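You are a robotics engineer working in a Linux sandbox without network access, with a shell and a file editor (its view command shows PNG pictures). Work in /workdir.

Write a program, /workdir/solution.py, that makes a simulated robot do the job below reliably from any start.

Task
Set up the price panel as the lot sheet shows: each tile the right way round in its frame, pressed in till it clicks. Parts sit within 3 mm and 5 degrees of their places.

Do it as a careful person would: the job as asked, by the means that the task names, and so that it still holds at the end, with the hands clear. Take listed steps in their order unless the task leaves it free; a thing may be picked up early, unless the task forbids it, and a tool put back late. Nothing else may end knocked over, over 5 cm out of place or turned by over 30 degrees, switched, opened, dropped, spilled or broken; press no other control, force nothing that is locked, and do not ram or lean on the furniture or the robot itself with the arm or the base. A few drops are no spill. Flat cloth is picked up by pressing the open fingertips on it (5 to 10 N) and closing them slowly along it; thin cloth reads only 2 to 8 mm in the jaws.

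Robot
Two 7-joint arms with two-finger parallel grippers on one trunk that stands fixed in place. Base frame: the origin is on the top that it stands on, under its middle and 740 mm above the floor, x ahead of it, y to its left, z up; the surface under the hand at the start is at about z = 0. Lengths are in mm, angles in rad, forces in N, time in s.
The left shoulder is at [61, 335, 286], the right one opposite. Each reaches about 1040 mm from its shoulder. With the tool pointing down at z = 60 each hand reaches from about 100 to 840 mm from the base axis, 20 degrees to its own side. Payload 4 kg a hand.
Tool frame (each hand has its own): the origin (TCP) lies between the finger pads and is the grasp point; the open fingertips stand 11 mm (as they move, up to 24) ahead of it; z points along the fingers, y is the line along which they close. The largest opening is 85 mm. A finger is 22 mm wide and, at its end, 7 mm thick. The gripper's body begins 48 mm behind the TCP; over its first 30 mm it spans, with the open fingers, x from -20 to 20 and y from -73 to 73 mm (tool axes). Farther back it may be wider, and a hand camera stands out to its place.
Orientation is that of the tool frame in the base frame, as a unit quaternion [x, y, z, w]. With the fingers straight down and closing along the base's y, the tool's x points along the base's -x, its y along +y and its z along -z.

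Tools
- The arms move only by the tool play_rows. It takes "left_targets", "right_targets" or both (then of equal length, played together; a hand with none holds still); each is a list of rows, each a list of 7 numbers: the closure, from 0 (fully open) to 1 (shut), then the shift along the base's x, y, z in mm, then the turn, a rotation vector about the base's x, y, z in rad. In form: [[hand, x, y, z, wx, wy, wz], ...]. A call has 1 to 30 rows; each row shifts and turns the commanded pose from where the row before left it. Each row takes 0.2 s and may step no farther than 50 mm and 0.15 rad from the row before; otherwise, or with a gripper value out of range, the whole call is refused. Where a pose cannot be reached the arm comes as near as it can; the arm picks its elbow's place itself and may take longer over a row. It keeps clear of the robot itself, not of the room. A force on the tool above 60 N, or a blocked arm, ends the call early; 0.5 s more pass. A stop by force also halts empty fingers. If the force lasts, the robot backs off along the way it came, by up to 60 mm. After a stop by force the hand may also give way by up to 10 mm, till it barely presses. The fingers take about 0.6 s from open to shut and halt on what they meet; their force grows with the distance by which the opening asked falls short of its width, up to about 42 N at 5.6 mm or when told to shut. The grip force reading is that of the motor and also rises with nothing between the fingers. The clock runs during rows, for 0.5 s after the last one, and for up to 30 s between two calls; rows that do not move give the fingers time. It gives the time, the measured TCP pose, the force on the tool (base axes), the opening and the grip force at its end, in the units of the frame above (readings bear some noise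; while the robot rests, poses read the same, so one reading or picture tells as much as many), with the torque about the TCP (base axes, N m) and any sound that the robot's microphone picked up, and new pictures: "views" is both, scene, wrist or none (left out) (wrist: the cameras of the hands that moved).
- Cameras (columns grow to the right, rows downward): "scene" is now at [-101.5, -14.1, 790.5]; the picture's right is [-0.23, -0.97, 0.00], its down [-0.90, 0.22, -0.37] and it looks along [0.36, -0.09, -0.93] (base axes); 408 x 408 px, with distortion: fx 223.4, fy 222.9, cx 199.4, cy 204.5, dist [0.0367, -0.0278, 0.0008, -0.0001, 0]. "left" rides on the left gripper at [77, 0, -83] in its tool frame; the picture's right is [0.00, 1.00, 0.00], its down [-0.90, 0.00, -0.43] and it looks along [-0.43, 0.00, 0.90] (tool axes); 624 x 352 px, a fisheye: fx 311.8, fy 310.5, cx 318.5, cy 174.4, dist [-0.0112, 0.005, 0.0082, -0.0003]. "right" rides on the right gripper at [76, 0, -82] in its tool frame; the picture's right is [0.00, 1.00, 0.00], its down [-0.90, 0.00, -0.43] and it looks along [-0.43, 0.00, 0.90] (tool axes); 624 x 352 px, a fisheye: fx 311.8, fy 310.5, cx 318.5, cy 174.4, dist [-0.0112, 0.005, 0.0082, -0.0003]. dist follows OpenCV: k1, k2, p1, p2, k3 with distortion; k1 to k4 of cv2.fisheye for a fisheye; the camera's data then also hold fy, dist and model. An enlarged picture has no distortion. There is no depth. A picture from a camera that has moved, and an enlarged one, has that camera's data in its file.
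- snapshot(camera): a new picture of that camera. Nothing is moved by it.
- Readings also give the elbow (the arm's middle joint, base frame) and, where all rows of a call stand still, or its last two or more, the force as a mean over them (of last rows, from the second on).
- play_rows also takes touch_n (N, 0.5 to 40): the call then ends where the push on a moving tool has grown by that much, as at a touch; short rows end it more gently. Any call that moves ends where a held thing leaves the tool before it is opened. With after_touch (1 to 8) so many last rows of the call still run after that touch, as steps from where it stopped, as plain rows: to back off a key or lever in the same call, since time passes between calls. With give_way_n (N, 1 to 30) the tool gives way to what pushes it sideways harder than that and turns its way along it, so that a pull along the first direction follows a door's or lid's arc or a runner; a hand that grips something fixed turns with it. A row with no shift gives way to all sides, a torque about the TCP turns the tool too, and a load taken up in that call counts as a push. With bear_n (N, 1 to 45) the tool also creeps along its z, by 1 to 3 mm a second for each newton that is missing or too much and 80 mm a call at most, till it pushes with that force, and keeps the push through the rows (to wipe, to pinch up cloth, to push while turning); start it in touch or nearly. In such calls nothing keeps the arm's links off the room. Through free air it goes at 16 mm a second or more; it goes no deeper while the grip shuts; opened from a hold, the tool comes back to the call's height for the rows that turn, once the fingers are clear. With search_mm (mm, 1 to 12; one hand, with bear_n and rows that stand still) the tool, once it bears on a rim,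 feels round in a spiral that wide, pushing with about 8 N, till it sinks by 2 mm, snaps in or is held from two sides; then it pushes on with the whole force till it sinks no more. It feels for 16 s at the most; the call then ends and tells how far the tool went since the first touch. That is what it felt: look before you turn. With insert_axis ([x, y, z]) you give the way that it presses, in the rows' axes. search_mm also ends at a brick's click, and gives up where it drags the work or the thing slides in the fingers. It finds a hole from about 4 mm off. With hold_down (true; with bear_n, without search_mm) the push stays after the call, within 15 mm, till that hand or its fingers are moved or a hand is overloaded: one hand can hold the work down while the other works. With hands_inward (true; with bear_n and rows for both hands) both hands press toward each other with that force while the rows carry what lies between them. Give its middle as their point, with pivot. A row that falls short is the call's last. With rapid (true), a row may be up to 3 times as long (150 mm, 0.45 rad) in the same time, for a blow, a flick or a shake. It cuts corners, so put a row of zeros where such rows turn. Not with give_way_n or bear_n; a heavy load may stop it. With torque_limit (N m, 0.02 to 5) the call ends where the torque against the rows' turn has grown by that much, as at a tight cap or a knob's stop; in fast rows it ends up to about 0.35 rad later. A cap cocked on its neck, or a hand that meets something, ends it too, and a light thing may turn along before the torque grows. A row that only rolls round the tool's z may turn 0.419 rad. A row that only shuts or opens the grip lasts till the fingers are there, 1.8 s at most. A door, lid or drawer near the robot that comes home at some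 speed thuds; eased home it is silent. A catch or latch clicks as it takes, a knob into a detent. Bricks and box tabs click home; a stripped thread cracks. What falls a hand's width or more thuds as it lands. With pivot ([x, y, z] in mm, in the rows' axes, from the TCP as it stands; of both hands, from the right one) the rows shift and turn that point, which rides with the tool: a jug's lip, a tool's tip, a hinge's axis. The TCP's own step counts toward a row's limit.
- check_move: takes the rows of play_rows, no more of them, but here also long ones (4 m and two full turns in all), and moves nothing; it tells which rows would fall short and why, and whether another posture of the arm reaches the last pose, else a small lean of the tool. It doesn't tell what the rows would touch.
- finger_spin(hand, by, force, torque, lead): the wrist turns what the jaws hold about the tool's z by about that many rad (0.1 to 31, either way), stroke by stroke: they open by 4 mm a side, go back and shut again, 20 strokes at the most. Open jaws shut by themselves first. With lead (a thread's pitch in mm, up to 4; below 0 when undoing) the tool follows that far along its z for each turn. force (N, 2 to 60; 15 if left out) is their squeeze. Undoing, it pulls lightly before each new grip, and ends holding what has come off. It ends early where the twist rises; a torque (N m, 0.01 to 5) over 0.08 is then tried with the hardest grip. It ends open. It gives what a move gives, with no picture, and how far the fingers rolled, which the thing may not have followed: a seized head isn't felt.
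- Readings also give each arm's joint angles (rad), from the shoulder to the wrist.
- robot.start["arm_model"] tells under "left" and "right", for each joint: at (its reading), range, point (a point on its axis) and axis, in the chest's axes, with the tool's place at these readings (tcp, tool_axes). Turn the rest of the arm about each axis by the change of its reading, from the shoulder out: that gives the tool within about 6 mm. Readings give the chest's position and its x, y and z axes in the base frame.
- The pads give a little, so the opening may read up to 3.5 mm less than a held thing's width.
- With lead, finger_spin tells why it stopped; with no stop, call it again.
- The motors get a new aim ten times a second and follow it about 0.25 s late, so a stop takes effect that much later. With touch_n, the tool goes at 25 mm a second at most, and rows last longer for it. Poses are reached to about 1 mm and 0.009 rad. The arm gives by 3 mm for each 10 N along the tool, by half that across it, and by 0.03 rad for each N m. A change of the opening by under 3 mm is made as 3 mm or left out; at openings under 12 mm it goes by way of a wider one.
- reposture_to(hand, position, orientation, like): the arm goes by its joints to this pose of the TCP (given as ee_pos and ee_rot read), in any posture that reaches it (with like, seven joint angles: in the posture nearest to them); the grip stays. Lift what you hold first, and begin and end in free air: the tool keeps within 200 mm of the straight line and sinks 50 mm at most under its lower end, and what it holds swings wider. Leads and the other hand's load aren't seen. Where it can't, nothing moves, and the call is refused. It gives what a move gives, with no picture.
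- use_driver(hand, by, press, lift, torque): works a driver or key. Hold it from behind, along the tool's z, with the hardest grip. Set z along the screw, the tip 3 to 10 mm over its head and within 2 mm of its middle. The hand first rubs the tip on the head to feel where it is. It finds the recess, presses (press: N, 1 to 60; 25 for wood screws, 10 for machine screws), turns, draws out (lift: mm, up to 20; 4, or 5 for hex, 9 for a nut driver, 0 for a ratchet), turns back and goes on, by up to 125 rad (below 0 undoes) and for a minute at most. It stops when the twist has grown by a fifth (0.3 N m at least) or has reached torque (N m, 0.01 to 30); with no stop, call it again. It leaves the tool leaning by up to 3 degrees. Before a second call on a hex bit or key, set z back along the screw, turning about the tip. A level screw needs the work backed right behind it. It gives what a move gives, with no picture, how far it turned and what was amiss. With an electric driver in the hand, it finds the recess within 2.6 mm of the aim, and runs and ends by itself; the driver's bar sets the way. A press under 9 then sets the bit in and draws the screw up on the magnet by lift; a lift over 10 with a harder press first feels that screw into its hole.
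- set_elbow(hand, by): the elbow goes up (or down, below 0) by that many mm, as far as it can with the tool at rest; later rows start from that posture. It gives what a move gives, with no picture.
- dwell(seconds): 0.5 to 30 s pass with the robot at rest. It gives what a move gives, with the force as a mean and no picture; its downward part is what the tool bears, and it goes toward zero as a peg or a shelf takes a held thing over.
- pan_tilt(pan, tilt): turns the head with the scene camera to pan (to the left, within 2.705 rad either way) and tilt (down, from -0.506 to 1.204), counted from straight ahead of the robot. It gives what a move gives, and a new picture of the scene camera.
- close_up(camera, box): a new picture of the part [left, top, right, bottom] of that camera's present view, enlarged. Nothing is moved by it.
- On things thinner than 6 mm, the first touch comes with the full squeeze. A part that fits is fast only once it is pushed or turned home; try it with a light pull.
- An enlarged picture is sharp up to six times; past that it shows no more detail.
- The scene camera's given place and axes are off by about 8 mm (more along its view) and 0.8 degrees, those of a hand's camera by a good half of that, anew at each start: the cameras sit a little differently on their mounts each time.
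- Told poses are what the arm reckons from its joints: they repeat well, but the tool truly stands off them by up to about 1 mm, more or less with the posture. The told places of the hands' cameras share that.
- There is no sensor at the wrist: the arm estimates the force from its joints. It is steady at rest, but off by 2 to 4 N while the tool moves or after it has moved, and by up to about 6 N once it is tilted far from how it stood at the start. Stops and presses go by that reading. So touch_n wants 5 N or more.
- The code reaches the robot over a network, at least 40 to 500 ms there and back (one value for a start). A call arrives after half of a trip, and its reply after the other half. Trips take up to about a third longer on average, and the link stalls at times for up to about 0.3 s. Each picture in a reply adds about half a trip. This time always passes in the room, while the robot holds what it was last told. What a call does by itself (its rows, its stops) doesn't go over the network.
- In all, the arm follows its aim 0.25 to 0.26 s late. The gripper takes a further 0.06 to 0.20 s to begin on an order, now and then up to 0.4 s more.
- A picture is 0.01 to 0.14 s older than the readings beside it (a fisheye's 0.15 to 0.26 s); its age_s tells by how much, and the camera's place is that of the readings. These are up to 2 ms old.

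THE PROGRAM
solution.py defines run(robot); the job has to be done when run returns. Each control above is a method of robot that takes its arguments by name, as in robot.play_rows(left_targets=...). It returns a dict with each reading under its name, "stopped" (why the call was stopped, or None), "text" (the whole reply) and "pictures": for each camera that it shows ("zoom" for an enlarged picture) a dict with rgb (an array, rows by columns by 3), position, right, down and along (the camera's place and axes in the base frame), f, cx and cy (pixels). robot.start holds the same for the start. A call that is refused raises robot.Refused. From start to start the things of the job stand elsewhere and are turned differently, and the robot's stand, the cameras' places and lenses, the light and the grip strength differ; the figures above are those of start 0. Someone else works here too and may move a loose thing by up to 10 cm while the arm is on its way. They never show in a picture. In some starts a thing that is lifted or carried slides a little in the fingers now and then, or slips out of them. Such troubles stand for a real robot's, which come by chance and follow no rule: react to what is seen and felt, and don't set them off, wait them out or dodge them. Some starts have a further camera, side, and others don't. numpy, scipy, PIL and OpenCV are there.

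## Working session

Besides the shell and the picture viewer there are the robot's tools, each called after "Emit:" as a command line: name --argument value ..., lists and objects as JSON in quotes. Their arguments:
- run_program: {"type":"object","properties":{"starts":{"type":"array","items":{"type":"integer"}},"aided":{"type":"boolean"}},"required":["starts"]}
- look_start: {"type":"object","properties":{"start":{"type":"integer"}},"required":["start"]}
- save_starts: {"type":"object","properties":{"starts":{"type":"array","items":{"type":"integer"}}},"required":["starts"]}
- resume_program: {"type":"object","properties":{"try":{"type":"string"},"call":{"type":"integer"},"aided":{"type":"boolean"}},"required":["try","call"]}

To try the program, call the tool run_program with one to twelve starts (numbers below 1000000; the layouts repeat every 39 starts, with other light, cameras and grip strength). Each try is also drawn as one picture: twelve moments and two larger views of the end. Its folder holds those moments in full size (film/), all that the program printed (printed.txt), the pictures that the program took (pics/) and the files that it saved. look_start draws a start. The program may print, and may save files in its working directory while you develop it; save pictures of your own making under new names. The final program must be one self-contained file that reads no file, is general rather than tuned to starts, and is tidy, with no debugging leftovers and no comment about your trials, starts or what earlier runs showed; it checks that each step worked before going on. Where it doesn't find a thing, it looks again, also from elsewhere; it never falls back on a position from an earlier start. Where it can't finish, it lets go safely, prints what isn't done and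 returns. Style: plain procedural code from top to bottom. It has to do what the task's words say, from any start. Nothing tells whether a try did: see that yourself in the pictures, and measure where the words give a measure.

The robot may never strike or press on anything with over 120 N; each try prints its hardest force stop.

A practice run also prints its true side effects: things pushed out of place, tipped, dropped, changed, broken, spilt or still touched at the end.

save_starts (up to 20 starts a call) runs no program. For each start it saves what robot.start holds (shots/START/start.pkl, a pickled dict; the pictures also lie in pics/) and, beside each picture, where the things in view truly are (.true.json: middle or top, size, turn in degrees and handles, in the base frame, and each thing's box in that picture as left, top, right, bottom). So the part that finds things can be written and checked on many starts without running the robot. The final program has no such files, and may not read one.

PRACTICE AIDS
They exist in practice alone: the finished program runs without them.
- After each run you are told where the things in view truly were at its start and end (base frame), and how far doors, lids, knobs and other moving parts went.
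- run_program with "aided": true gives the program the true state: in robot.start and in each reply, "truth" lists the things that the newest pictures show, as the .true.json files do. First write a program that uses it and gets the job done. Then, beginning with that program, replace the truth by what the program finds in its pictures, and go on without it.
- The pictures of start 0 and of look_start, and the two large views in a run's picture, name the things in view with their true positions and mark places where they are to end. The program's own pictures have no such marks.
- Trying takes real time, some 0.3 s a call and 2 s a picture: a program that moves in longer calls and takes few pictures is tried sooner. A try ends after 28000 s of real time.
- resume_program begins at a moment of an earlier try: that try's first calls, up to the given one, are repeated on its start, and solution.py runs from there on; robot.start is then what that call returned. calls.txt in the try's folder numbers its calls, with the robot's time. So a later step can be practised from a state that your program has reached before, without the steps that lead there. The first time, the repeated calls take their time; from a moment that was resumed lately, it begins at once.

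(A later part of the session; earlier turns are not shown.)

```bash
cd /workdir; cat dev/parts/00_head.py dev/parts/10_geom.py dev/parts/20_vision.py
```

```text
"""Set up the price panel as the lot sheet shows.

The hand cameras are calibrated on the panel, the lot sheet is read, and the tiles are found by
their print. Each tile is then picked up, measured in the jaws against its frame, set in and
pressed home. Lengths are in mm, angles in rad; a pose is a 4 x 4 matrix in the base frame.
"""
import base64
from functools import lru_cache
from types import SimpleNamespace

import cv2
import numpy as np
from scipy import ndimage
from scipy.spatial.transform import Rotation

HANDS = ("left", "right")

# Tiles: width, height and colour of the face. A tile's pose is that of the middle of its face.
TILE_THICKNESS = 11.0
TILES = {
    "MERLUZA": (164, 34, "black"), "LUBINA": (164, 34, "black"), "EUR/kg": (54, 46, "black"),
    "EXTRA": (46, 34, "green"),
    **{word: (105, 24, "white") for word in ("FAO 27", "FAO 34", "SALVAJE", "ANZUELO", "FRESCO")},
    **{digit: (30, 46, "yellow") for digit in "123579"},
}

# The panel: its pose is that of the middle of its floor. Frames: x, y, width, height.
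PANEL_SIZE = (250, 236)
PANEL_FLOOR = 8.0
RIM_TOP = 11.0
FRAMES = [
    (-29, 68, 164, 34), (88, 68, 46, 34),
    (-58.5, 21, 105, 24), (58.5, 21, 105, 24), (-58.5, -21, 105, 24), (58.5, -21, 105, 24),
    (-96, -76, 30, 46), (-58, -76, 30, 46), (-6, -76, 30, 46), (32, -76, 30, 46), (84, -76, 54, 46),
]

# The lot sheet leans on a stand and bears an enlarged picture of the finished panel.
SHEET_SIZE = (420, 193, 265)
SHEET_LEAN = np.radians(60)
SHEET_PICTURE_AT = (-62, -27, 123)
SHEET_PICTURE_SCALE = 1.079

PRINT_PX_PER_MM = 3
# ---------------------------------------------------------------- geometry

def make_pose(position=(0, 0, 0), turn=(0, 0, 0)):
    pose = np.eye(4)
    pose[:3, :3] = Rotation.from_rotvec(turn).as_matrix()
    pose[:3, 3] = position
    return pose


def flat_pose(x, y, z, yaw):
    return make_pose((x, y, z), (0, 0, yaw))


def yaw_of(pose):
    return np.arctan2(pose[1, 0], pose[0, 0])


def shifted(pose, by):
    return make_pose(by) @ pose


def carry(pose, points):
    return np.asarray(points, float) @ pose[:3, :3].T + pose[:3, 3]


def pose_step(start, end):
    """The shift and the rotation vector, in base axes, that lead from one pose to another."""
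    turn = Rotation.from_matrix(end[:3, :3] @ start[:3, :3].T).as_rotvec()
    return end[:3, 3] - start[:3, 3], turn


def corners(width, height):
    return np.array([[-1, 1, 0], [1, 1, 0], [1, -1, 0], [-1, -1, 0]]) * [width / 2, height / 2, 0]


def raster(width, height, px_per_mm=1.0):
    """The points of a face, laid out like the pixels of a picture of it."""
    xs = (np.arange(round(width * px_per_mm)) + 0.5) / px_per_mm - width / 2
    ys = height / 2 - (np.arange(round(height * px_per_mm)) + 0.5) / px_per_mm
    x, y = np.meshgrid(xs, ys)
    return np.stack([x, y, np.zeros_like(x)], -1)


def solve(residuals, sigmas, tolerance, rounds=6):
    """Robust least squares for small corrections that are expected to lie within sigmas."""
    sigmas = np.asarray(sigmas, float)
    x = np.zeros(len(sigmas))
    for _ in range(rounds):
        error = residuals(x * sigmas)
        jacobian = np.stack([(residuals((x + 1e-3 * unit) * sigmas) - error) / 1e-3
                             for unit in np.eye(len(x))], 1)
        spread = max(tolerance, 1.5 * np.median(np.abs(error)))
        weight = min(1.0, 60 / len(error)) / (spread ** 2 + error ** 2) / (1 + (error / spread / 3) ** 2)
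        x -= np.linalg.solve(jacobian.T @ (weight[:, None] * jacobian) + np.eye(len(x)),
                             jacobian.T @ (weight * error) + x)
    return x * sigmas, residuals(x * sigmas)
# ---------------------------------------------------------------- pictures

def make_view(picture, mount):
    """A picture with its camera's pose, corrected by the calibrated mount."""
    pose = make_pose(picture["position"])
    axes = np.array([picture["right"], picture["down"], picture["along"]]).T
    pose[:3, :3] = Rotation.from_matrix(axes).as_matrix()
    rgb = np.asarray(picture["rgb"], np.float32)
    return SimpleNamespace(
        pose=pose @ mount, rgb=rgb, grey=rgb[..., :2].mean(2),
        focal=np.array([picture["f"], picture.get("fy", picture["f"])]),
        centre=np.array([picture["cx"], picture["cy"]]), size=np.array(rgb.shape[1::-1]),
        fisheye=picture["dist"] if picture.get("model") == "fisheye" else None)


def project(view, points):
    local = (points - view.pose[:3, 3]) @ view.pose[:3, :3]
    if view.fisheye is None:
        return view.centre + view.focal * local[..., :2] / np.maximum(local[..., 2:], 1e-3)
    radius = np.hypot(local[..., 0], local[..., 1]) + 1e-9
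    angle = np.arctan2(radius, local[..., 2])
    bent = angle * np.polyval([*view.fisheye[::-1], 1], angle ** 2)
    return view.centre + view.focal * local[..., :2] * (bent / radius)[..., None]


def in_picture(view, pixels, border=2):
    return ((pixels > border) & (pixels < view.size - 1 - border)).all(-1)


def sample(image, pixels):
    pixels = np.clip(pixels, -9, 9999).astype(np.float32)
    return cv2.remap(image, pixels[..., 0], pixels[..., 1], cv2.INTER_CUBIC)


def px_per_mm(view, pose):
    """How finely the view resolves a face at this pose, in its worse direction."""
    pixels = project(view, carry(pose, [[0, 0, 0], [1, 0, 0], [0, 1, 0]]))
    return np.linalg.svd(pixels[1:] - pixels[0], compute_uv=False)[1]


# ---------------------------------------------------------------- prints and their edges

@lru_cache(maxsize=None)
def print_mask(name):
    data = np.frombuffer(base64.b64decode(PRINTS[name]), np.uint8)
    return cv2.imdecode(data, cv2.IMREAD_GRAYSCALE).astype(np.float32) / 255


@lru_cache(maxsize=None)
def template(name, blur=0.5):
    """A face at 1 px per mm, bright where it is light."""
    ink = cv2.GaussianBlur(print_mask(name), (0, 0), blur * PRINT_PX_PER_MM)
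    ink = cv2.resize(ink, None, fx=1 / PRINT_PX_PER_MM, fy=1 / PRINT_PX_PER_MM,
                     interpolation=cv2.INTER_AREA)
    return 1 - ink if name in TILES and TILES[name][2] in ("white", "yellow") else ink


@lru_cache(maxsize=None)
def print_edges(name):
    """Points on the edges of a print, with normals that point to the lighter side."""
    ink = cv2.GaussianBlur(print_mask(name), (0, 0), 1.0)
    down, right = np.gradient(ink)
    rows, columns = np.nonzero((np.abs(ink - 0.5) < 0.2) & (np.hypot(down, right) > 0.25))
    pick = np.random.default_rng(0).permutation(len(rows))[:500 if name in TILES else 1200]
    at = rows[pick], columns[pick]
    slope = np.stack([right[at], -down[at], np.zeros(len(pick))], 1)
    steepness = np.linalg.norm(slope, axis=1, keepdims=True)
    normals = slope / steepness
    points = raster(*np.array(ink.shape[::-1]) / PRINT_PX_PER_MM, PRINT_PX_PER_MM)[at]
    points += normals * (0.5 - ink[at])[:, None] / steepness / PRINT_PX_PER_MM
    dark_ink = name in TILES and TILES[name][2] in ("white", "yellow")
    return points, -normals if dark_ink else normals


def border_edges(width, height, spacing=2.0):
    """Points on the border of a rectangle, with outward normals."""
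    points, normals = [], []
    ring = corners(width, height)
    for start, end in zip(ring, np.roll(ring, -1, 0)):
        length = np.linalg.norm(end - start)
        along = (end - start) / length
        steps = np.arange(3, length - 3, spacing)[:, None]
        points.append(start + steps * along)
        normals.append(np.tile([-along[1], along[0], 0], (len(steps), 1)))
    return np.vstack(points), np.vstack(normals)


def panel_edges(view, pose, filled=()):
    """The panel's outline as seen from the view, and the lettering that no tile covers."""
    points, normals = print_edges("panel")
    bare = np.ones(len(points), bool)
    for x, y, width, height in filled:
        bare &= (np.abs(points[:, :2] - [x, y]) > [width / 2, height / 2]).any(1)
    border, outward = border_edges(*PANEL_SIZE)
    eye = carry(np.linalg.inv(pose), view.pose[:3, 3])
    border[((eye - border) * outward).sum(1) > 0, 2] = -PANEL_FLOOR
    return np.vstack([points[bare], border]), np.vstack([normals[bare], outward])


def sheet_edges():
    """The outline, the heading and the light tiles in the sheet's picture of the panel."""
    points, normals = print_edges("panel")
    heading = points[:, 1] > 90
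    parts = [(points[heading], normals[heading]), border_edges(*PANEL_SIZE)]
    for x, y, width, height in FRAMES:
        if all(kind[2] in ("white", "yellow") for kind in TILES.values() if kind[:2] == (width, height)):
            border, outward = border_edges(width, height, 4.0)
            parts.append((border + [x, y, 0], -outward))
    return np.vstack([p for p, _ in parts]) * SHEET_PICTURE_SCALE, np.vstack([n for _, n in parts])


def measure_edges(view, pose, edges, reach):
    """Finds the edges within reach of where the pose puts them.

    Returns a function of (view, pose) that gives their distances in mm, and the points found.
    """
    points, normals = edges
    steps = np.linspace(-reach, reach, 25)
    pixels = project(view, carry(pose, points[:, None] + steps[:, None] * normals[:, None]))
    slope = np.gradient(ndimage.gaussian_filter1d(sample(view.grey, pixels), 1.0, mode="nearest"), axis=1)
    best = np.argmax(slope * (1 - 0.4 * (steps / reach) ** 2), 1)
    row = np.arange(len(points))
    for _ in range(3):
        best = np.clip(best, 1, 23)
        best += np.argmax([slope[row, best + k] for k in (-1, 0, 1)], 0) - 1
    found = (best > 1) & (best < 23) & in_picture(view, pixels).all(1)
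    best = np.clip(best, 1, 23)
    before, peak, after = (slope[row, best + k] for k in (-1, 0, 1))
    found &= (peak >= before) & (peak >= after)
    found &= peak > max(0.3, 0.2 * np.percentile(peak[found], 75) if found.any() else 0)
    offset = steps[best] + reach / 12 * 0.5 * (before - after) / np.minimum(before - 2 * peak + after, -1e-6)
    points, normals, offset = points[found], normals[found], offset[found]
    spots = points + offset[:, None] * normals
    seen = project(view, carry(pose, spots))
    across = project(view, carry(pose, spots + 0.1 * normals)) - seen
    along = project(view, carry(pose, spots + 0.1 * np.cross(normals, [0, 0, 1]))) - seen
    gauge = along[:, ::-1] * [1, -1]
    gauge *= 0.1 / ((gauge * across).sum(1, keepdims=True) + 1e-12)

    def distances(other_view, other_pose):
        return ((project(other_view, carry(other_pose, points)) - seen) * gauge).sum(1)

    return distances, points


def fit_pose(view, pose, edges, sigmas, reaches=(2.5, 1.5, 1.0)):
    """Moves a face, by about sigmas at most in its own axes, till its edges meet the picture's.

    Returns the pose and the points of the edges that agree with it.
    """
    guess, agreeing = pose, np.zeros((0, 3))
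    pixel = 1 / px_per_mm(view, pose)
    for reach in reaches:
        distances, points = measure_edges(view, pose, edges, max(reach, 1.8 * pixel))
        if len(points) < 30:
            return guess, np.zeros((0, 3))
        # The last unknown is how much the light parts seem to swell.
        x, error = solve(lambda x: distances(view, guess @ make_pose(x[:3], x[3:6])) - x[6],
                         [*sigmas, 0.3], 0.05 + 0.1 * pixel)
        pose = guess @ make_pose(x[:3], x[3:6])
        agreeing = points[np.abs(error) < 0.25 + 0.35 * pixel]
    return pose, agreeing


def match(view, pose, pattern, search, scale=1.0):
    """The best correlation of a pattern with the picture near a pose, and the pose where it is."""
    height, width = pattern.shape
    pixels = project(view, carry(pose, raster(width + 2 * search, height + 2 * search) * scale))
    grey = cv2.GaussianBlur(view.grey, (0, 0), max(0.3, 0.4 * px_per_mm(view, pose)))
    scores = cv2.matchTemplate(sample(grey, pixels), pattern, cv2.TM_CCOEFF_NORMED)
    _, score, _, (column, row) = cv2.minMaxLoc(np.nan_to_num(scores))
    pose = pose @ make_pose(((column - search) * scale, (search - row) * scale, 0))
    inside = in_picture(view, project(view, carry(pose, corners(width, height) * 0.9 * scale)), 0).all()
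    return score * inside, pose


def read_face(view, pose, size, search=1, scale=1.0):
    """Which tile of this size the face at the pose is: name, score and lead over the next best."""
    blur = float(np.clip(round(1.4 / px_per_mm(view, pose)) / 2, 0.5, 2.0))
    scores = sorted((match(view, pose, template(name, blur)[2:-2, 2:-2], search, scale)[0], name)
                    for name, kind in TILES.items() if kind[:2] == tuple(size))
    return scores[-1][1], scores[-1][0], scores[-1][0] - (scores[-2][0] if len(scores) > 1 else 0)


# ---------------------------------------------------------------- finding things in a picture

def plan_view(view, height, step=2.0, radius=800):
    """The picture laid out on a level plane: colours, the plane's points and where it is seen."""
    eye = view.pose[:3, 3]
    radius = step * round(min(radius, 2.2 * (eye[2] - height)) / step)
    points = raster(2 * radius, 2 * radius, 1 / step) + [eye[0], eye[1], height]
    pixels = project(view, points)
    return sample(view.rgb, pixels), points, in_picture(view, pixels)


def blobs(mask, least, most):
    count, labels, stats, _ = cv2.connectedComponentsWithStats(mask.astype(np.uint8), connectivity=4)
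    for index in range(1, count):
        if least <= stats[index, cv2.CC_STAT_AREA] <= most:
            yield labels == index


def blue_patches(view, height):
    """The hulls, on a level plane, of the patches that have the panel's deep blue."""
    rgb, points, seen = plan_view(view, height, 3.0, 1000)
    red, green, blue = np.moveaxis(cv2.GaussianBlur(rgb, (0, 0), 0.7), -1, 0)
    mask = seen & (blue > 1.55 * np.maximum(red, green) + 8) & (green - red < 0.25 * (blue - red))
    mask = cv2.morphologyEx(mask.astype(np.uint8), cv2.MORPH_CLOSE, np.ones((3, 3), np.uint8))
    for blob in blobs(mask, 500, 60000):
        yield cv2.convexHull(points[blob][:, :2].astype(np.float32))


def find_board(view, mounting, scale):
    """Finds the panel, or the sheet's picture of it, from its blue face and its heading.

    mounting is the pose of the face over a spot on the table. Returns the face's pose or None.
    """
    height = mounting[2, 3]
    heading = template("panel", 1.0)[3:26, 60:190]
    best_score, best = 0.55, None
    for hull in blue_patches(view, height):
        if len(hull) < 4:
            continue
        quad = cv2.approxPolyN(hull, 4)[0]
        seen = project(view, np.c_[quad, np.full(4, height)][::-1])
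        for quarter in range(4):
            ring = np.roll(quad[::-1], quarter, 0)
            side = ring[1] - ring[0] + ring[2] - ring[3]
            spot = flat_pose(*ring.mean(0), 0, np.arctan2(side[1], side[0])) @ shifted(np.eye(4), -mounting[:3, 3] * [1, 1, 0])
            pixel = 1 / px_per_mm(view, shifted(np.eye(4), [*ring.mean(0), height]))

            def face(x):
                return spot @ flat_pose(x[0], x[1], 0, x[2]) @ mounting

            def misfit(x):
                outline = project(view, carry(face(x), corners(*PANEL_SIZE) * scale))
                return (outline - np.roll(seen, quarter, 0)).ravel() * pixel

            x, error = solve(misfit, [100, 100, 0.7], 8.0)
            if np.median(np.abs(error)) > 18:
                continue
            for turn in (-0.08, -0.04, 0, 0.04, 0.08):
                to_heading = make_pose((0, 103.5 * scale, 0))
                score, at = match(view, face(x + [0, 0, turn]) @ to_heading, heading, 22, scale)
                if score > best_score:
                    best_score, best = score, at @ np.linalg.inv(to_heading)
    return best


ON_TABLE = (6, 6, 0.01, 1e-4, 1e-4, 0.1)
LOOSELY_ON_TABLE = (8, 8, 8, 0.015, 0.015, 0.1)


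def fit_panel(view, pose, sigmas, filled=(), reaches=(2.5, 1.5, 1.0)):
    """The panel's pose from its edges, or None where too few of them agree."""
    pose, points = fit_pose(view, pose, panel_edges(view, pose, filled), sigmas, reaches)
    spread = np.linalg.eigvalsh(np.cov(points[:, :2].T)) ** 0.5 if len(points) > 130 else [0]
    return pose if min(spread) > 18 else None


def find_panel(view, sigmas=ON_TABLE, filled=()):
    pose = find_board(view, make_pose((0, 0, PANEL_FLOOR)), 1.0)
    if pose is None:
        return None
    border, outward = panel_edges(view, pose, filled)
    outline = np.abs(border[:, :2] / PANEL_SIZE).max(1) > 0.499
    pose, _ = fit_pose(view, pose, (border[outline], outward[outline]), sigmas, (12, 6))
    return fit_panel(view, pose, sigmas, filled)


def find_sheet_picture(view):
    pose = find_board(view, make_pose(SHEET_PICTURE_AT, (SHEET_LEAN, 0, 0)), SHEET_PICTURE_SCALE)
    if pose is None:
        return None
    pose, points = fit_pose(view, pose, sheet_edges(), (10, 10, 10, 0.04, 0.1, 0.1), (10, 6, 3, 2))
    return pose if len(points) > 500 else None


def tile_blobs(view):
    """Patches on the table that may be tiles: colour, middle, likely turns and extent."""
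    rgb, points, seen = plan_view(view, TILE_THICKNESS, 2.0, 700)
    level = rgb.mean(2)
    plain = seen & (np.ptp(rgb, axis=2) < 0.25 * level) & (level > 50)
    if plain.sum() < 2000:
        return
    rgb = rgb / np.median(rgb[plain], 0)
    red, green, blue = np.moveaxis(rgb, -1, 0)
    level = rgb.mean(2)
    coarse = np.where(plain, level, 1.0)[::6, ::6]
    table = cv2.resize(ndimage.median_filter(coarse, 15), level.shape[::-1])
    yellow = (red > 1.5 * blue + 0.15) & (green > 1.3 * blue + 0.1)
    masks = {
        "yellow": yellow,
        "green": (green > 1.35 * red + 0.05) & (green > 1.1 * blue),
        "white": (rgb.min(2) > 1.2 * table) & ~yellow,
        "black": rgb.max(2) < 0.55 * table,
    }
    for colour, mask in masks.items():
        mask = cv2.morphologyEx((mask & seen).astype(np.uint8), cv2.MORPH_CLOSE, np.ones((3, 3), np.uint8))
        areas = [w * h / 4 for w, h, kind in TILES.values() if kind == colour]
        for blob in blobs(mask, 0.25 * min(areas), 3.5 * max(areas)):
            (x, y), extent, angle = cv2.minAreaRect(points[blob][:, :2].astype(np.float32))
            if max(extent) < 260:
                yield colour, np.array([x, y]), np.radians(angle), extent


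def fit_tile(view, name, pose):
    """Refines a tile's pose on the table and reads it there. Returns a record or None."""
    pose, points = fit_pose(view, pose, print_edges(name), ON_TABLE)
    read, score, lead = read_face(view, pose, TILES[name][:2])
    if len(points) < 150 or score < 0.6:
        return None
    return SimpleNamespace(name=read, pose=pose, score=score, sure=score > 0.8 and lead > 0.08)


def identify(view, colour, middle, angle, extent):
    """The tile that a patch shows, or None."""
    guesses = []
    for name, (width, height, kind) in TILES.items():
        if kind != colour or max(extent) < 0.6 * max(width, height):
            continue
        search = int(np.clip(max(max(extent) - max(width, height), min(extent) - min(width, height)) / 2 + 7, 7, 45))
        pattern = template(name, 1.0)[1:-1, 1:-1]
        for quarter in range(4):
            if width > 100 and (extent[0] > extent[1]) == (quarter % 2 == 1):
                continue
            for turn in (-0.05, 0, 0.05) if width > 100 else (-0.2, 0, 0.2):
                pose = flat_pose(*middle, TILE_THICKNESS, angle + quarter * np.pi / 2 + turn)
                guesses.append((*match(view, pose, pattern, search), name))
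    guesses.sort(key=lambda guess: -guess[0])
    tiles = [fit_tile(view, name, pose) for score, pose, name in guesses[:3] if score > 0.45]
    return max(filter(None, tiles), key=lambda tile: tile.score, default=None)
```

```bash
cd /workdir; cat dev/parts/30_arms.py dev/parts/40_look.py; cat /tmp/exp2.py; cat dev/tvis.py
```

```text
# ---------------------------------------------------------------- the arms: model and planning

CAMERA_IN_TOOL = make_pose((77, 0, -83), (0, -0.444, 0)) @ make_pose(turn=(0, 0, np.pi / 2))
HAND_DOWN = make_pose(turn=(0, np.pi, 0))
PARKED = np.array([0, 0, 0, 0.4, 0, 1.5])

# Balls (x, y, z, radius) that stand for the head's mast, and for a hand in its tool frame.
MAST_BALLS = np.array(
    [(0, 0, 15, 52)]
    + [(x, y, 90, 18) for x in range(-105, 61, 15) for y in (-14, 14)]
    + [(5 - 0.19 * z, 0, z, 22) for z in range(100, 680, 20)]
    + [(-110, 0, 700, 50), (-110, 0, 780, 70)], float)
HAND_BALLS = np.array([(0, -52, -63, 22), (0, 52, -63, 22), (0, -25, -65, 22), (0, 25, -65, 22),
                       (0, 0, -110, 42), (77, 0, -95, 28), (50, 0, -125, 25),
                       (0, 0, -160, 48), (0, 0, -210, 46), (0, 0, -260, 48)], float)
LINK_BALLS = 13


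def arm_chain(start, hand):
    model = start["arm_model"][hand]
    chest = make_pose(start["chest position"])
    chest[:3, :3] = np.array(start["chest axes"]).T
    tool = make_pose(model["tcp"])
    tool[:3, :3] = Rotation.from_matrix(np.array(model["tool_axes"]).T).as_matrix()
    axes = np.array(model["axis"]) @ chest[:3, :3].T
    return SimpleNamespace(at=np.array(model["at"]), limits=np.array(model["range"]), tool=chest @ tool,
                           points=carry(chest, model["point"]),
                           axes=axes / np.linalg.norm(axes, axis=1, keepdims=True))


def forward(chain, joints):
    """For each row of joint angles: the tool's pose, and the joints' points and axes."""
    joints = np.atleast_2d(joints)
    frame = np.tile(np.eye(4), (len(joints), 1, 1))
    points, axes = np.zeros((2, len(joints), 7, 3))
    for j, (point, axis) in enumerate(zip(chain.points, chain.axes)):
        points[:, j] = frame[:, :3, :3] @ point + frame[:, :3, 3]
        axes[:, j] = frame[:, :3, :3] @ axis
        twist = np.zeros((4, 4))
        twist[:3, :3] = np.cross(np.eye(3), axis)
        twist[:3, 3] = np.cross(point, axis)
        angle = (joints[:, j] - chain.at[j])[:, None, None]
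        frame = frame @ (np.eye(4) + np.sin(angle) * twist + (1 - np.cos(angle)) * (twist @ twist))
    return frame @ chain.tool, points, axes


def inverse(chain, poses, seeds, rounds=22, margin=0.07):
    """Joint angles near the seeds that reach the poses, and which of them do."""
    joints = np.array(seeds, float)
    low, high = chain.limits[:, 0] + margin, chain.limits[:, 1] - margin
    low[3] += 0.15
    for _ in range(rounds):
        tool, points, axes = forward(chain, joints)
        turn = Rotation.from_matrix(poses[:, :3, :3] @ tool[:, :3, :3].transpose(0, 2, 1)).as_rotvec()
        error = np.hstack([(poses[:, :3, 3] - tool[:, :3, 3]) / 300, turn])
        jacobian = np.concatenate([np.cross(axes, tool[:, None, :3, 3] - points) / 300, axes], 2)
        square = jacobian.transpose(0, 2, 1) @ jacobian + 0.002 * np.eye(6)
        step = (jacobian @ np.linalg.solve(square, error[..., None]))[..., 0]
        joints += step / np.maximum(1, np.abs(step).max(1, keepdims=True) / 0.6)
        joints[:, ::2] = (joints[:, ::2] + np.pi) % (2 * np.pi) - np.pi
        joints[:, 1::2] = np.clip(joints[:, 1::2], low[1::2], high[1::2])
    return joints, (np.abs(error).max(1) < 0.003) & ((joints >= low) & (joints <= high)).all(1)


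def joints_of(rig, hand):
    return np.array(rig.reading[hand + "_joint angles"], float)


def tool_pose(rig, hand):
    return make_pose(rig.reading[hand + "_ee_pos"],
                     Rotation.from_quat(rig.reading[hand + "_ee_rot"]).as_rotvec())


def other(hand):
    return HANDS[1 - HANDS.index(hand)]


def tip_length(opening):
    """How far the fingertips stand ahead of the TCP."""
    return np.sqrt(57 ** 2 - (opening / 2 - 6) ** 2) - 32.8


def arm_balls(rig, hand, joints, opening):
    """Balls along the links, the hand and the fingers, for each row of joint angles."""
    tool, points, _ = forward(rig.chain[hand], joints)
    shoulder, elbow, wrist = points[:, 1, None], points[:, 3, None], points[:, 5, None]
    links = np.concatenate([shoulder + np.linspace(0.2, 1, 7)[:, None] * (elbow - shoulder),
                            elbow + np.linspace(1 / 6, 1, 6)[:, None] * (wrist - elbow)], 1)
    fingers = [ball for side in (-1, 1) for ball in (
        (0, side * (opening / 2 + 18), -28, 20), (0, side * (opening / 2 + 5), -3, 14))]
    local = np.vstack([HAND_BALLS, fingers])
    held = local[:, :3] @ tool[:, :3, :3].transpose(0, 2, 1) + tool[:, None, :3, 3]
    radii = np.r_[np.linspace(62, 48, LINK_BALLS), local[:, 3]]
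    return np.concatenate([links, held], 1), radii, tool


def column_balls(rig, hand):
    x, y, _ = rig.chain[hand].points[0]
    return np.array([(x, y, z, 48 if z < 200 else 60) for z in range(10, 291, 35)])


def robot_balls(rig, hand, other_joints):
    """All of the robot but this hand's own arm."""
    centres, radii, _ = arm_balls(rig, other(hand), other_joints, 85)
    return np.vstack([MAST_BALLS, column_balls(rig, other(hand)), np.c_[centres[0], radii]])


def ball_gap(centres, radii, balls):
    flat = centres.reshape(-1, 3)
    square = (flat ** 2).sum(1)[:, None] - 2 * flat @ balls[:, :3].T + (balls[:, :3] ** 2).sum(1)
    gap = (np.sqrt(np.maximum(square, 0)) - balls[:, 3]).min(1)
    return (gap.reshape(centres.shape[:2]) - radii).min(1)


def sheet_gap(rig, points):
    """How far points lie outside the wedge of the lot sheet and its stand."""
    if rig.sheet is None:
        return points[..., 2] - SHEET_SIZE[2] - 10
    x, y, z = np.moveaxis(carry(np.linalg.inv(rig.sheet), points), -1, 0)
    front = z * np.cos(SHEET_LEAN) - (y + SHEET_SIZE[1] / 2 + 3) * np.sin(SHEET_LEAN)
    profile = np.max([front, z - SHEET_SIZE[2], y - SHEET_SIZE[1] / 2], 0)
    side = np.abs(x) - SHEET_SIZE[0] / 2
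    return np.where((profile > 0) & (side > 0), np.hypot(profile, side), np.maximum(profile, side))


def work_area(rig):
    """The outward normals and the offsets of the sides of the area that the job takes up."""
    spots = rig.start_spots + [tile.pose[:2, 3] for tile in rig.tiles.values()]
    spots += [pose[:2, 3] for pose in (rig.panel, rig.sheet) if pose is not None]
    hull = cv2.convexHull(np.array(spots, np.float32))[:, 0]
    sides = np.roll(hull, -1, 0) - hull
    normals = sides[:, ::-1] * [1, -1] / np.linalg.norm(sides, axis=1, keepdims=True)
    return normals, (normals * hull).sum(1)


def clearance(rig, hand, joints, opening, other_joints=None, floor=None):
    """For each row of joint angles, the room left to the robot, the sheet, the table and the wall.

    The wall stands behind the sheet, so on that side the arm stays over the work area.
    With floor, the fingertips and a held tile have to stay that high, too.
    """
    centres, radii, tool = arm_balls(rig, hand, joints, opening)
    table = (centres[..., 2] - radii)[:, :-4].min(1) - RIM_TOP
    if floor is not None:
        ahead = np.vstack([[[0, side * opening / 2, tip_length(opening)] for side in (-1, 1)], rig.load[hand]])
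        ahead = ahead @ tool[:, :3, :3].transpose(0, 2, 1) + tool[:, None, :3, 3]
        table = np.minimum(table, ahead[..., 2].min(1) - floor)
        centres, radii = np.concatenate([centres, ahead], 1), np.r_[radii, np.full(ahead.shape[1], 12)]
    other_joints = joints_of(rig, other(hand)) if other_joints is None else other_joints
    own = slice(LINK_BALLS - 1, None)
    upper_arm = np.linalg.norm(centres[:, own, None] - centres[:, None, :5], axis=3) - radii[:5]
    normals, offsets = work_area(rig)
    walled = normals @ rig.sheet[:2, 1] > 0.6 if rig.sheet is not None else np.ones(len(normals), bool)
    leeway = np.where(walled, np.where(np.arange(len(radii)) < LINK_BALLS - 2, 55, 115)[:, None], 230)
    return np.min([
        table,
        (sheet_gap(rig, centres) - radii).min(1) - 4,
        ball_gap(centres, radii, robot_balls(rig, hand, other_joints)),
        ball_gap(centres[:, own], radii[own], column_balls(rig, hand)),
        (upper_arm.min(2) - radii[own]).min(1),
        (offsets + leeway - centres[..., :2] @ normals.T).min((1, 2)),
    ], 0)


def postures(rig, hand, poses, opening, other_joints=None, rise=0.0, floor=None):
    """For each tool pose the handiest posture and its cost, which is infinite where there is none.

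    With rise, the pose that much higher has to be within reach as well, and its posture is given.
    """
    chain, poses = rig.chain[hand], np.array(poses)
    best, cost = np.zeros((len(poses), 7)), np.full(len(poses), np.inf)
    reach = poses[:, :3, 3] - 309.5 * poses[:, :3, 2] - chain.points[1]
    near = np.nonzero(np.abs(np.linalg.norm(reach, axis=1) - 495) < 255)[0]
    if not len(near):
        return best, cost
    swings = np.array([(0, 0.5), (0.35, 0.5), (-0.35, 0.5), (0.8, 0.6), (-0.8, 0.6), (1.4, 0.7), (-1.4, 0.7)])
    which = np.repeat(near, len(swings))
    swing, lean = np.tile(swings, (len(near), 1)).T
    seeds = np.tile([0, 0, 0, 1.6, 0, 1.0, 0], (len(which), 1))
    seeds[:, 0] = chain.axes[0, 2] * np.arctan2(reach[which, 1], reach[which, 0]) + swing
    seeds[:, 1], seeds[:, 2] = lean, swing
    tool, _, axes = forward(chain, seeds)
    seeds[:, 6] = np.arctan2((np.cross(tool[:, :3, 0], poses[which, :3, 0]) * axes[:, 6]).sum(1),
                             (tool[:, :3, 0] * poses[which, :3, 0]).sum(1))
    joints, good = inverse(chain, poses[which], seeds)
    room = clearance(rig, hand, joints, opening, other_joints, floor)
    slack = np.minimum(joints - chain.limits[:, 0], chain.limits[:, 1] - joints).min(1)
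    if rise:
        lower = joints
        joints, also = inverse(chain, shifted(poses[which], (0, 0, rise)), lower, 8)
        good &= also & (np.abs(joints - lower).max(1) < 0.9)
        room = np.minimum(room, clearance(rig, hand, joints, opening, other_joints))
        slack = np.minimum(slack, np.minimum(joints - chain.limits[:, 0], chain.limits[:, 1] - joints).min(1))
    costs = (np.abs(joints - joints_of(rig, hand)).max(1) * 0.25 + np.abs(swing) * 0.5
             + np.clip(1 - room / 40, 0, 1) * 2 + np.clip(1 - slack / 0.3, 0, 1) * 2)
    costs = np.where(good & (room > 0), costs, np.inf).reshape(len(near), -1)
    best[near] = joints.reshape(len(near), -1, 7)[np.arange(len(near)), costs.argmin(1)]
    cost[near] = costs.min(1)
    return best, cost


def plan_path(rig, hand, goal):
    """Postures that lead to the goal by straight moves of the joints, or None."""
    chain, start = rig.chain[hand], joints_of(rig, hand)
    opening = rig.reading[hand + "_finger_gap"]
    ends = np.array([start, goal])
    room_at_ends = clearance(rig, hand, ends, opening, floor=20)

    def free(a, b):
        way = np.linspace(a, b, int(np.abs(b - a)[:6].max() / 0.04 + abs(b - a)[6] / 0.15) + 2)
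        wanted = (room_at_ends - 3 + 25 * np.abs(way[:, None] - ends).max(2)).min(1).clip(None, 22)
        return (clearance(rig, hand, way, opening, floor=20) >= wanted).all()

    if free(start, goal):
        return [goal]
    # Grow a tree from each end, upward at first, till the two can be joined.
    trees = [[[start]], [[goal]]]
    for tree, end in zip(trees, ends):
        for height in (60, 150, 300):
            raised, good = inverse(chain, shifted(forward(chain, end)[0], (0, 0, height)), [tree[-1][-1]], 10)
            if good[0] and free(tree[-1][-1], raised[0]):
                tree.append(tree[-1] + [raised[0]])
    pairs = sorted(((a, b) for a in trees[0] for b in trees[1]), key=lambda pair: len(pair[0]) + len(pair[1]))
    route = next((a + b[::-1] for a, b in pairs if free(a[-1], b[-1])), None)
    low, high = chain.limits[:, 0] + 0.1, chain.limits[:, 1] - 0.1
    for attempt in range(0 if route else 1500):
        grown, waiting = trees[attempt % 2], trees[1 - attempt % 2]
        aim = start + rig.random.random(7) * (goal - start) + rig.random.normal(0, 0.5, 7)
        branch = min(grown, key=lambda way: np.abs(way[-1] - aim).sum())
        step = np.clip(aim, low, high) - branch[-1]
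        aim = branch[-1] + step * min(1, 0.7 / np.abs(step).max())
        if free(branch[-1], aim):
            grown.append(branch + [aim])
            facing = min(waiting, key=lambda way: np.abs(way[-1] - aim).sum())
            if free(aim, facing[-1]):
                route = (grown[-1] + facing[::-1])[::1 if attempt % 2 == 0 else -1]
                break
    if not route:
        return None
    path, at = [], 0
    while at < len(route) - 1:
        at = next(k for k in range(len(route) - 1, at, -1) if k == at + 1 or free(route[at], route[k]))
        path.append(route[at])
    return path


# ---------------------------------------------------------------- the arms: moving

def remember(rig, reply):
    rig.reading = {**rig.reading, **reply}
    return reply


def travel(rig, hand, goal):
    """Takes the arm through free air to a posture. Returns whether it got there."""
    chain = rig.chain[hand]
    for waypoint in plan_path(rig, hand, goal) or []:
        start = joints_of(rig, hand)
        places = forward(chain, np.linspace(start, waypoint, 9))[0][:, :3, 3]
        bow = np.linalg.norm(places - np.linspace(places[0], places[-1], 9), axis=1).max()
        for joints in np.linspace(start, waypoint, int(np.sqrt(bow / 60)) + 2)[1:]:
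            pose = forward(chain, joints)[0][0]
            try:
                reply = remember(rig, rig.robot.reposture_to(
                    hand=hand, position=pose[:3, 3].tolist(), like=joints.tolist(),
                    orientation=Rotation.from_matrix(pose[:3, :3]).as_quat().tolist()))
            except rig.robot.Refused:
                return False
            if reply["stopped"] or np.abs(joints_of(rig, hand) - joints).max() > 0.8:
                return False
    return np.linalg.norm(tool_pose(rig, hand)[:3, 3] - forward(chain, goal)[0][0, :3, 3]) < 10


def play(rig, hand, rows, **options):
    rows = [[float(rig.closure[hand]), *map(float, row)] for row in rows]
    return remember(rig, rig.robot.play_rows(**{hand + "_targets": rows}, **options))


def glide(rig, hand, target, stride=30.0, **options):
    """Moves the tool in a straight line."""
    shift, turn = pose_step(tool_pose(rig, hand), target)
    count = int(min(29, max(np.linalg.norm(shift) / stride, np.linalg.norm(turn) / 0.12))) + 1
    return play(rig, hand, [np.r_[shift, turn] / count] * count, **options)


def settle(rig, hand, target, within=0.3):
    """Glides to a pose and takes out what the motors leave over. Returns whether it is near."""
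    for _ in range(3):
        glide(rig, hand, target)
        shift, turn = pose_step(tool_pose(rig, hand), target)
        miss = max(np.linalg.norm(shift), 80 * np.linalg.norm(turn))
        if miss < within:
            break
    return miss < 2.0


def lift(rig, hand, by):
    return glide(rig, hand, shifted(tool_pose(rig, hand), (0, 0, by)))


def set_opening(rig, hand, opening):
    rig.closure[hand] = float(np.clip(1 - opening / 85, 0, 1))
    return play(rig, hand, [np.zeros(6)])


def parked_joints(rig, hand):
    return np.r_[PARKED, joints_of(rig, hand)[6].clip(-2.9, 2.9)]


def park(rig, hand):
    """Stands the arm upright, out of the other's way."""
    goal = parked_joints(rig, hand)
    return np.abs(joints_of(rig, hand) - goal).max() < 0.3 or travel(rig, hand, goal)


def make_rig(robot):
    start = robot.start
    chain = {hand: arm_chain(start, hand) for hand in HANDS}
    spots = [spot[:2] for hand in HANDS for spot in (chain[hand].points[1], chain[hand].tool[:3, 3])]
    return SimpleNamespace(
        robot=robot, reading=dict(start), chain=chain, start_spots=spots, random=np.random.default_rng(0),
        closure={hand: 0.0 for hand in HANDS}, load={hand: np.zeros((0, 3)) for hand in HANDS},
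        mount={hand: np.eye(4) for hand in HANDS}, panel=None, sheet=None, tiles={}, seated={})
# ---------------------------------------------------------------- looking

def snapshot(rig, hand):
    return make_view(rig.robot.snapshot(camera=hand)["pictures"][hand], rig.mount[hand])


def close_up(rig, hand, view, points, border=8):
    """An enlarged picture of the part of the hand camera's present view that holds the points."""
    pixels = project(view, points)
    middle = (pixels.min(0) + pixels.max(0)) / 2
    half = np.minimum(np.maximum(np.ptp(pixels, axis=0) / 2 + border, 40), view.size / 2 - 1)
    middle = np.clip(middle, half, view.size - 1 - half)
    box = [int(value) for value in (*(middle - half), *(middle + half))]
    return make_view(rig.robot.close_up(camera=hand, box=box)["pictures"]["zoom"], rig.mount[hand])
import pickle
def brief(r,h): 
    ks=[l for l in r['text'].split('\n') if not any(l.startswith(p) for p in('left_','right_','chest','head','t:','left joints','right joints'))]
    print('  ',r['t'],r[h+'_ee_pos'],'F',r[h+'_ft_force'],'gap',r[h+'_finger_gap'],r[h+'_grip_force'],[k[:110] for k in ks],[k for k in r if 'sound' in k])
def tp(t,z): return flat_pose(*t['centre'][:2],z,np.radians(t['yaw']))
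def run(robot):
    rig=make_rig(robot); T={t['name']:t for t in robot.start['truth']}; keep=[]
    rig.sheet=tp(T['lot sheet'],0); rig.panel=tp(T['price panel'],6)
    h='left'; o='right'; lift(rig,h,60)
    # observer
    def observe(X,frm,tag):
        eye=np.array(X)+frm; z=-np.array(frm,float)/np.linalg.norm(frm); x=np.cross([0,0,1],z); x/=np.linalg.norm(x)
        P=[]
        for s in(1,-1):
            c=make_pose(eye); c[:3,:3]=np.c_[s*x,np.cross(z,s*x),z]; P.append(c@np.linalg.inv(CAMERA_IN_TOOL))
        q,c=postures(rig,o,P,85,floor=20); print('obs',c, c.min()<99 and travel(rig,o,q[c.argmin()]))
    def shot(X,tag):
        v=snapshot(rig,o); keep.append((tag,v)); keep.append((tag,close_up(rig,o,v,np.array([X]),10)))
    for name,tn,fi,dx,dy in (('FRESCO','fresh tile',5,0,0),('SALVAJE','wild caught tile',3,0,1.8),('MERLUZA','hake tile',0,0,0),('ANZUELO','line caught tile',4,2.6,0),('FAO 27','northern zone tile',2,0,-1.2)):
        print('==',name); w,hh,_=TILES[name]
        tile=tp(T[tn],11); frame=rig.panel@make_pose((*FRAMES[fi][:2],11))
        set_opening(rig,h,hh+10)
        G=[make_pose((0,0,tip_length(hh)-7.5),(0,0,f))@HAND_DOWN for f in(0,np.pi)]
        q,c=postures(rig,h,[tile@g for g in G],hh+10,parked_joints(rig,o),60); q2,c2=postures(rig,h,[frame@g for g in G],hh,parked_joints(rig,o),35); k=(c+c2).argmin(); print(c,c2)
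        print('park',park(rig,o),'travel',travel(rig,h,q[k]))
        v=snapshot(rig,h); keep.append(('pre',v)); t=fit_tile(v,name,match(v,tile,template(name),8)[1]); print(t.name,t.score,np.round(t.pose[:3,3]-tile[:3,3],2),np.degrees(yaw_of(t.pose)-yaw_of(tile)))
        glide(rig,h,shifted(tile@G[k],(0,0,14))); brief(glide(rig,h,tile@G[k],stride=5,touch_n=10),h)
        brief(set_opening(rig,h,0),h); inhand=np.linalg.inv(tool_pose(rig,h))@tile
        brief(lift(rig,h,60),h)
        print(travel(rig,h,q2[k]))
        for up in (25,):
            settle(rig,h,shifted(frame@G[k],(0,0,up))); brief(rig.reading,h)
            v=snapshot(rig,h); keep.append(('hover',v,tool_pose(rig,h))); z=close_up(rig,h,v,carry(tool_pose(rig,h)@inhand,corners(w,hh))); keep.append(('hoverz',z,tool_pose(rig,h)))
            for u in (v,z):
                guess=match(u,tool_pose(rig,h)@inhand,template(name),6)[1]
                tt,pts=fit_pose(u,guess,print_edges(name),(3,3,3,.02,.1,.03)); d=np.linalg.inv(tool_pose(rig,h)@inhand)@tt
                print('inhand',len(pts),d[:3,3].round(2),np.degrees(Rotation.from_matrix(d[:3,:3]).as_rotvec()).round(2))
            pp=fit_panel(v,rig.panel,(4,4,3,.01,.01,.02),reaches=(5,2.5,1.5,1))
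            d=np.linalg.inv(rig.panel)@pp; print('panel',d[:3,3].round(2),np.degrees(Rotation.from_matrix(d[:3,:3]).as_rotvec()).round(2))
        goal=pp@make_pose((FRAMES[fi][0]+dx,FRAMES[fi][1]+dy,11+8))
        tool=goal@np.linalg.inv(tt)@tool_pose(rig,h)
        tool=flat_pose(*tool[:3,3],yaw_of(tool)+np.pi)@HAND_DOWN
        settle(rig,h,tool); brief(rig.reading,h)
        
        brief(glide(rig,h,shifted(tool,(0,0,-12)),stride=1.5,touch_n=8),h)
        brief(set_opening(rig,h,hh+8),h); brief(lift(rig,h,18),h); brief(set_opening(rig,h,0),h)
        r=glide(rig,h,shifted(tool_pose(rig,h),(0,0,-20)),stride=2,touch_n=8); brief(r,h)
        if name in('FRESCO','SALVAJE'):
            for f in (15,25,33,40):
                r=glide(rig,h,shifted(tool_pose(rig,h),(0,0,-18)),stride=1.5,touch_n=f); print(f); brief(r,h)
                if 'click' in r['text']: print({k:v for k,v in r.items() if k not in('truth','text') and '_' not in k}); break
        else:
            r=play(rig,h,[np.zeros(6)]*12,bear_n=45); brief(r,h)
        brief(play(rig,h,[np.zeros(6)]*3),h)
        brief(lift(rig,h,50),h); keep.append(('after',snapshot(rig,h)))
        pickle.dump(keep,open('keep.pkl','wb'))
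    park(rig,h); h='right'
    eye=make_pose((150,-150,330)); 
    P=[]
    for a in np.arange(0,6.28,.5):
        for d in([0,0,1],[.3,0,1],[.3,.2,1],[.5,.2,1]):
            z=-np.array(d)/np.linalg.norm(d); x=np.cross([np.cos(a),np.sin(a),0],z); x/=np.linalg.norm(x); c=make_pose(np.array([42,-220,11])-z*330); c[:3,:3]=np.c_[x,np.cross(z,x),z]; P.append(c@np.linalg.inv(CAMERA_IN_TOOL))
    q,c=postures(rig,h,P,85,floor=20); print(c.round(1)); print(travel(rig,h,q[c.argmin()]))
    v=snapshot(rig,h); z=close_up(rig,h,v,np.array([[42,-220,11.]]),30); keep.append(('five',z)); pickle.dump(keep,open('keep.pkl','wb'))
import sys,pickle,json,time; sys.path.insert(0,'dev')
from vis import *
N={'hake tile':'MERLUZA','sea bass tile':'LUBINA','grade tile':'EXTRA','northern zone tile':'FAO 27','central zone tile':'FAO 34','wild caught tile':'SALVAJE','line caught tile':'ANZUELO','fresh tile':'FRESCO','number one tile':'1','number two tile':'2','number three tile':'3','number five tile':'5','number seven tile':'7','number nine tile':'9','unit tile':'EUR/kg'}
def wrap(a): return (a+180)%360-180
for s in map(int,sys.argv[1:]):
    d=pickle.load(open(f'shots/{s}/start.pkl','rb'))
    for h in HANDS:
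        t0=time.time()
        v=make_view(d['pictures'][h],np.eye(4)); T={N.get(t['name'],t['name']):t for t in json.load(open(f'shots/{s}/pics/000_{h}.true.json'))['things']}
        out=[]
        p=find_panel(v,LOOSELY_ON_TABLE)
        if p is not None: out.append(('PANEL',np.round(p[:3,3]-T['price panel']['centre']).tolist(),round(wrap(np.degrees(yaw_of(p))-T['price panel']['yaw']),1)))
        p=find_sheet_picture(v)
        if p is not None:
            q=p@np.linalg.inv(make_pose(SHEET_PICTURE_AT,(SHEET_LEAN,0,0))); out.append(('SHEET',np.round(q[:3,3]-T['lot sheet']['centre']+[0,0,133]).tolist(),round(wrap(np.degrees(yaw_of(q))-T['lot sheet']['yaw']),1)))
        got=set()
        for b in tile_blobs(v):
            t=identify(v,*b)
            if t:
                u=T.get(t.name); ok=u and np.linalg.norm(t.pose[:2,3]-u['centre'][:2])<25 and abs(wrap(np.degrees(yaw_of(t.pose))-u['yaw']))<6
                out.append(f"{t.name}:{t.score:.2f}{'' if t.sure else '?'}{'' if ok else ' WRONG'}"); got.add(t.name)
        vis=[n for n,u in T.items() if n in TILES and n not in got and in_picture(v,project(v,carry(flat_pose(*u['centre'][:2],11,np.radians(u['yaw'])),corners(*u['size'][:2])))).all()]
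        print(s,h,f'{time.time()-t0:.1f}s',*out,'| missed',vis)
```

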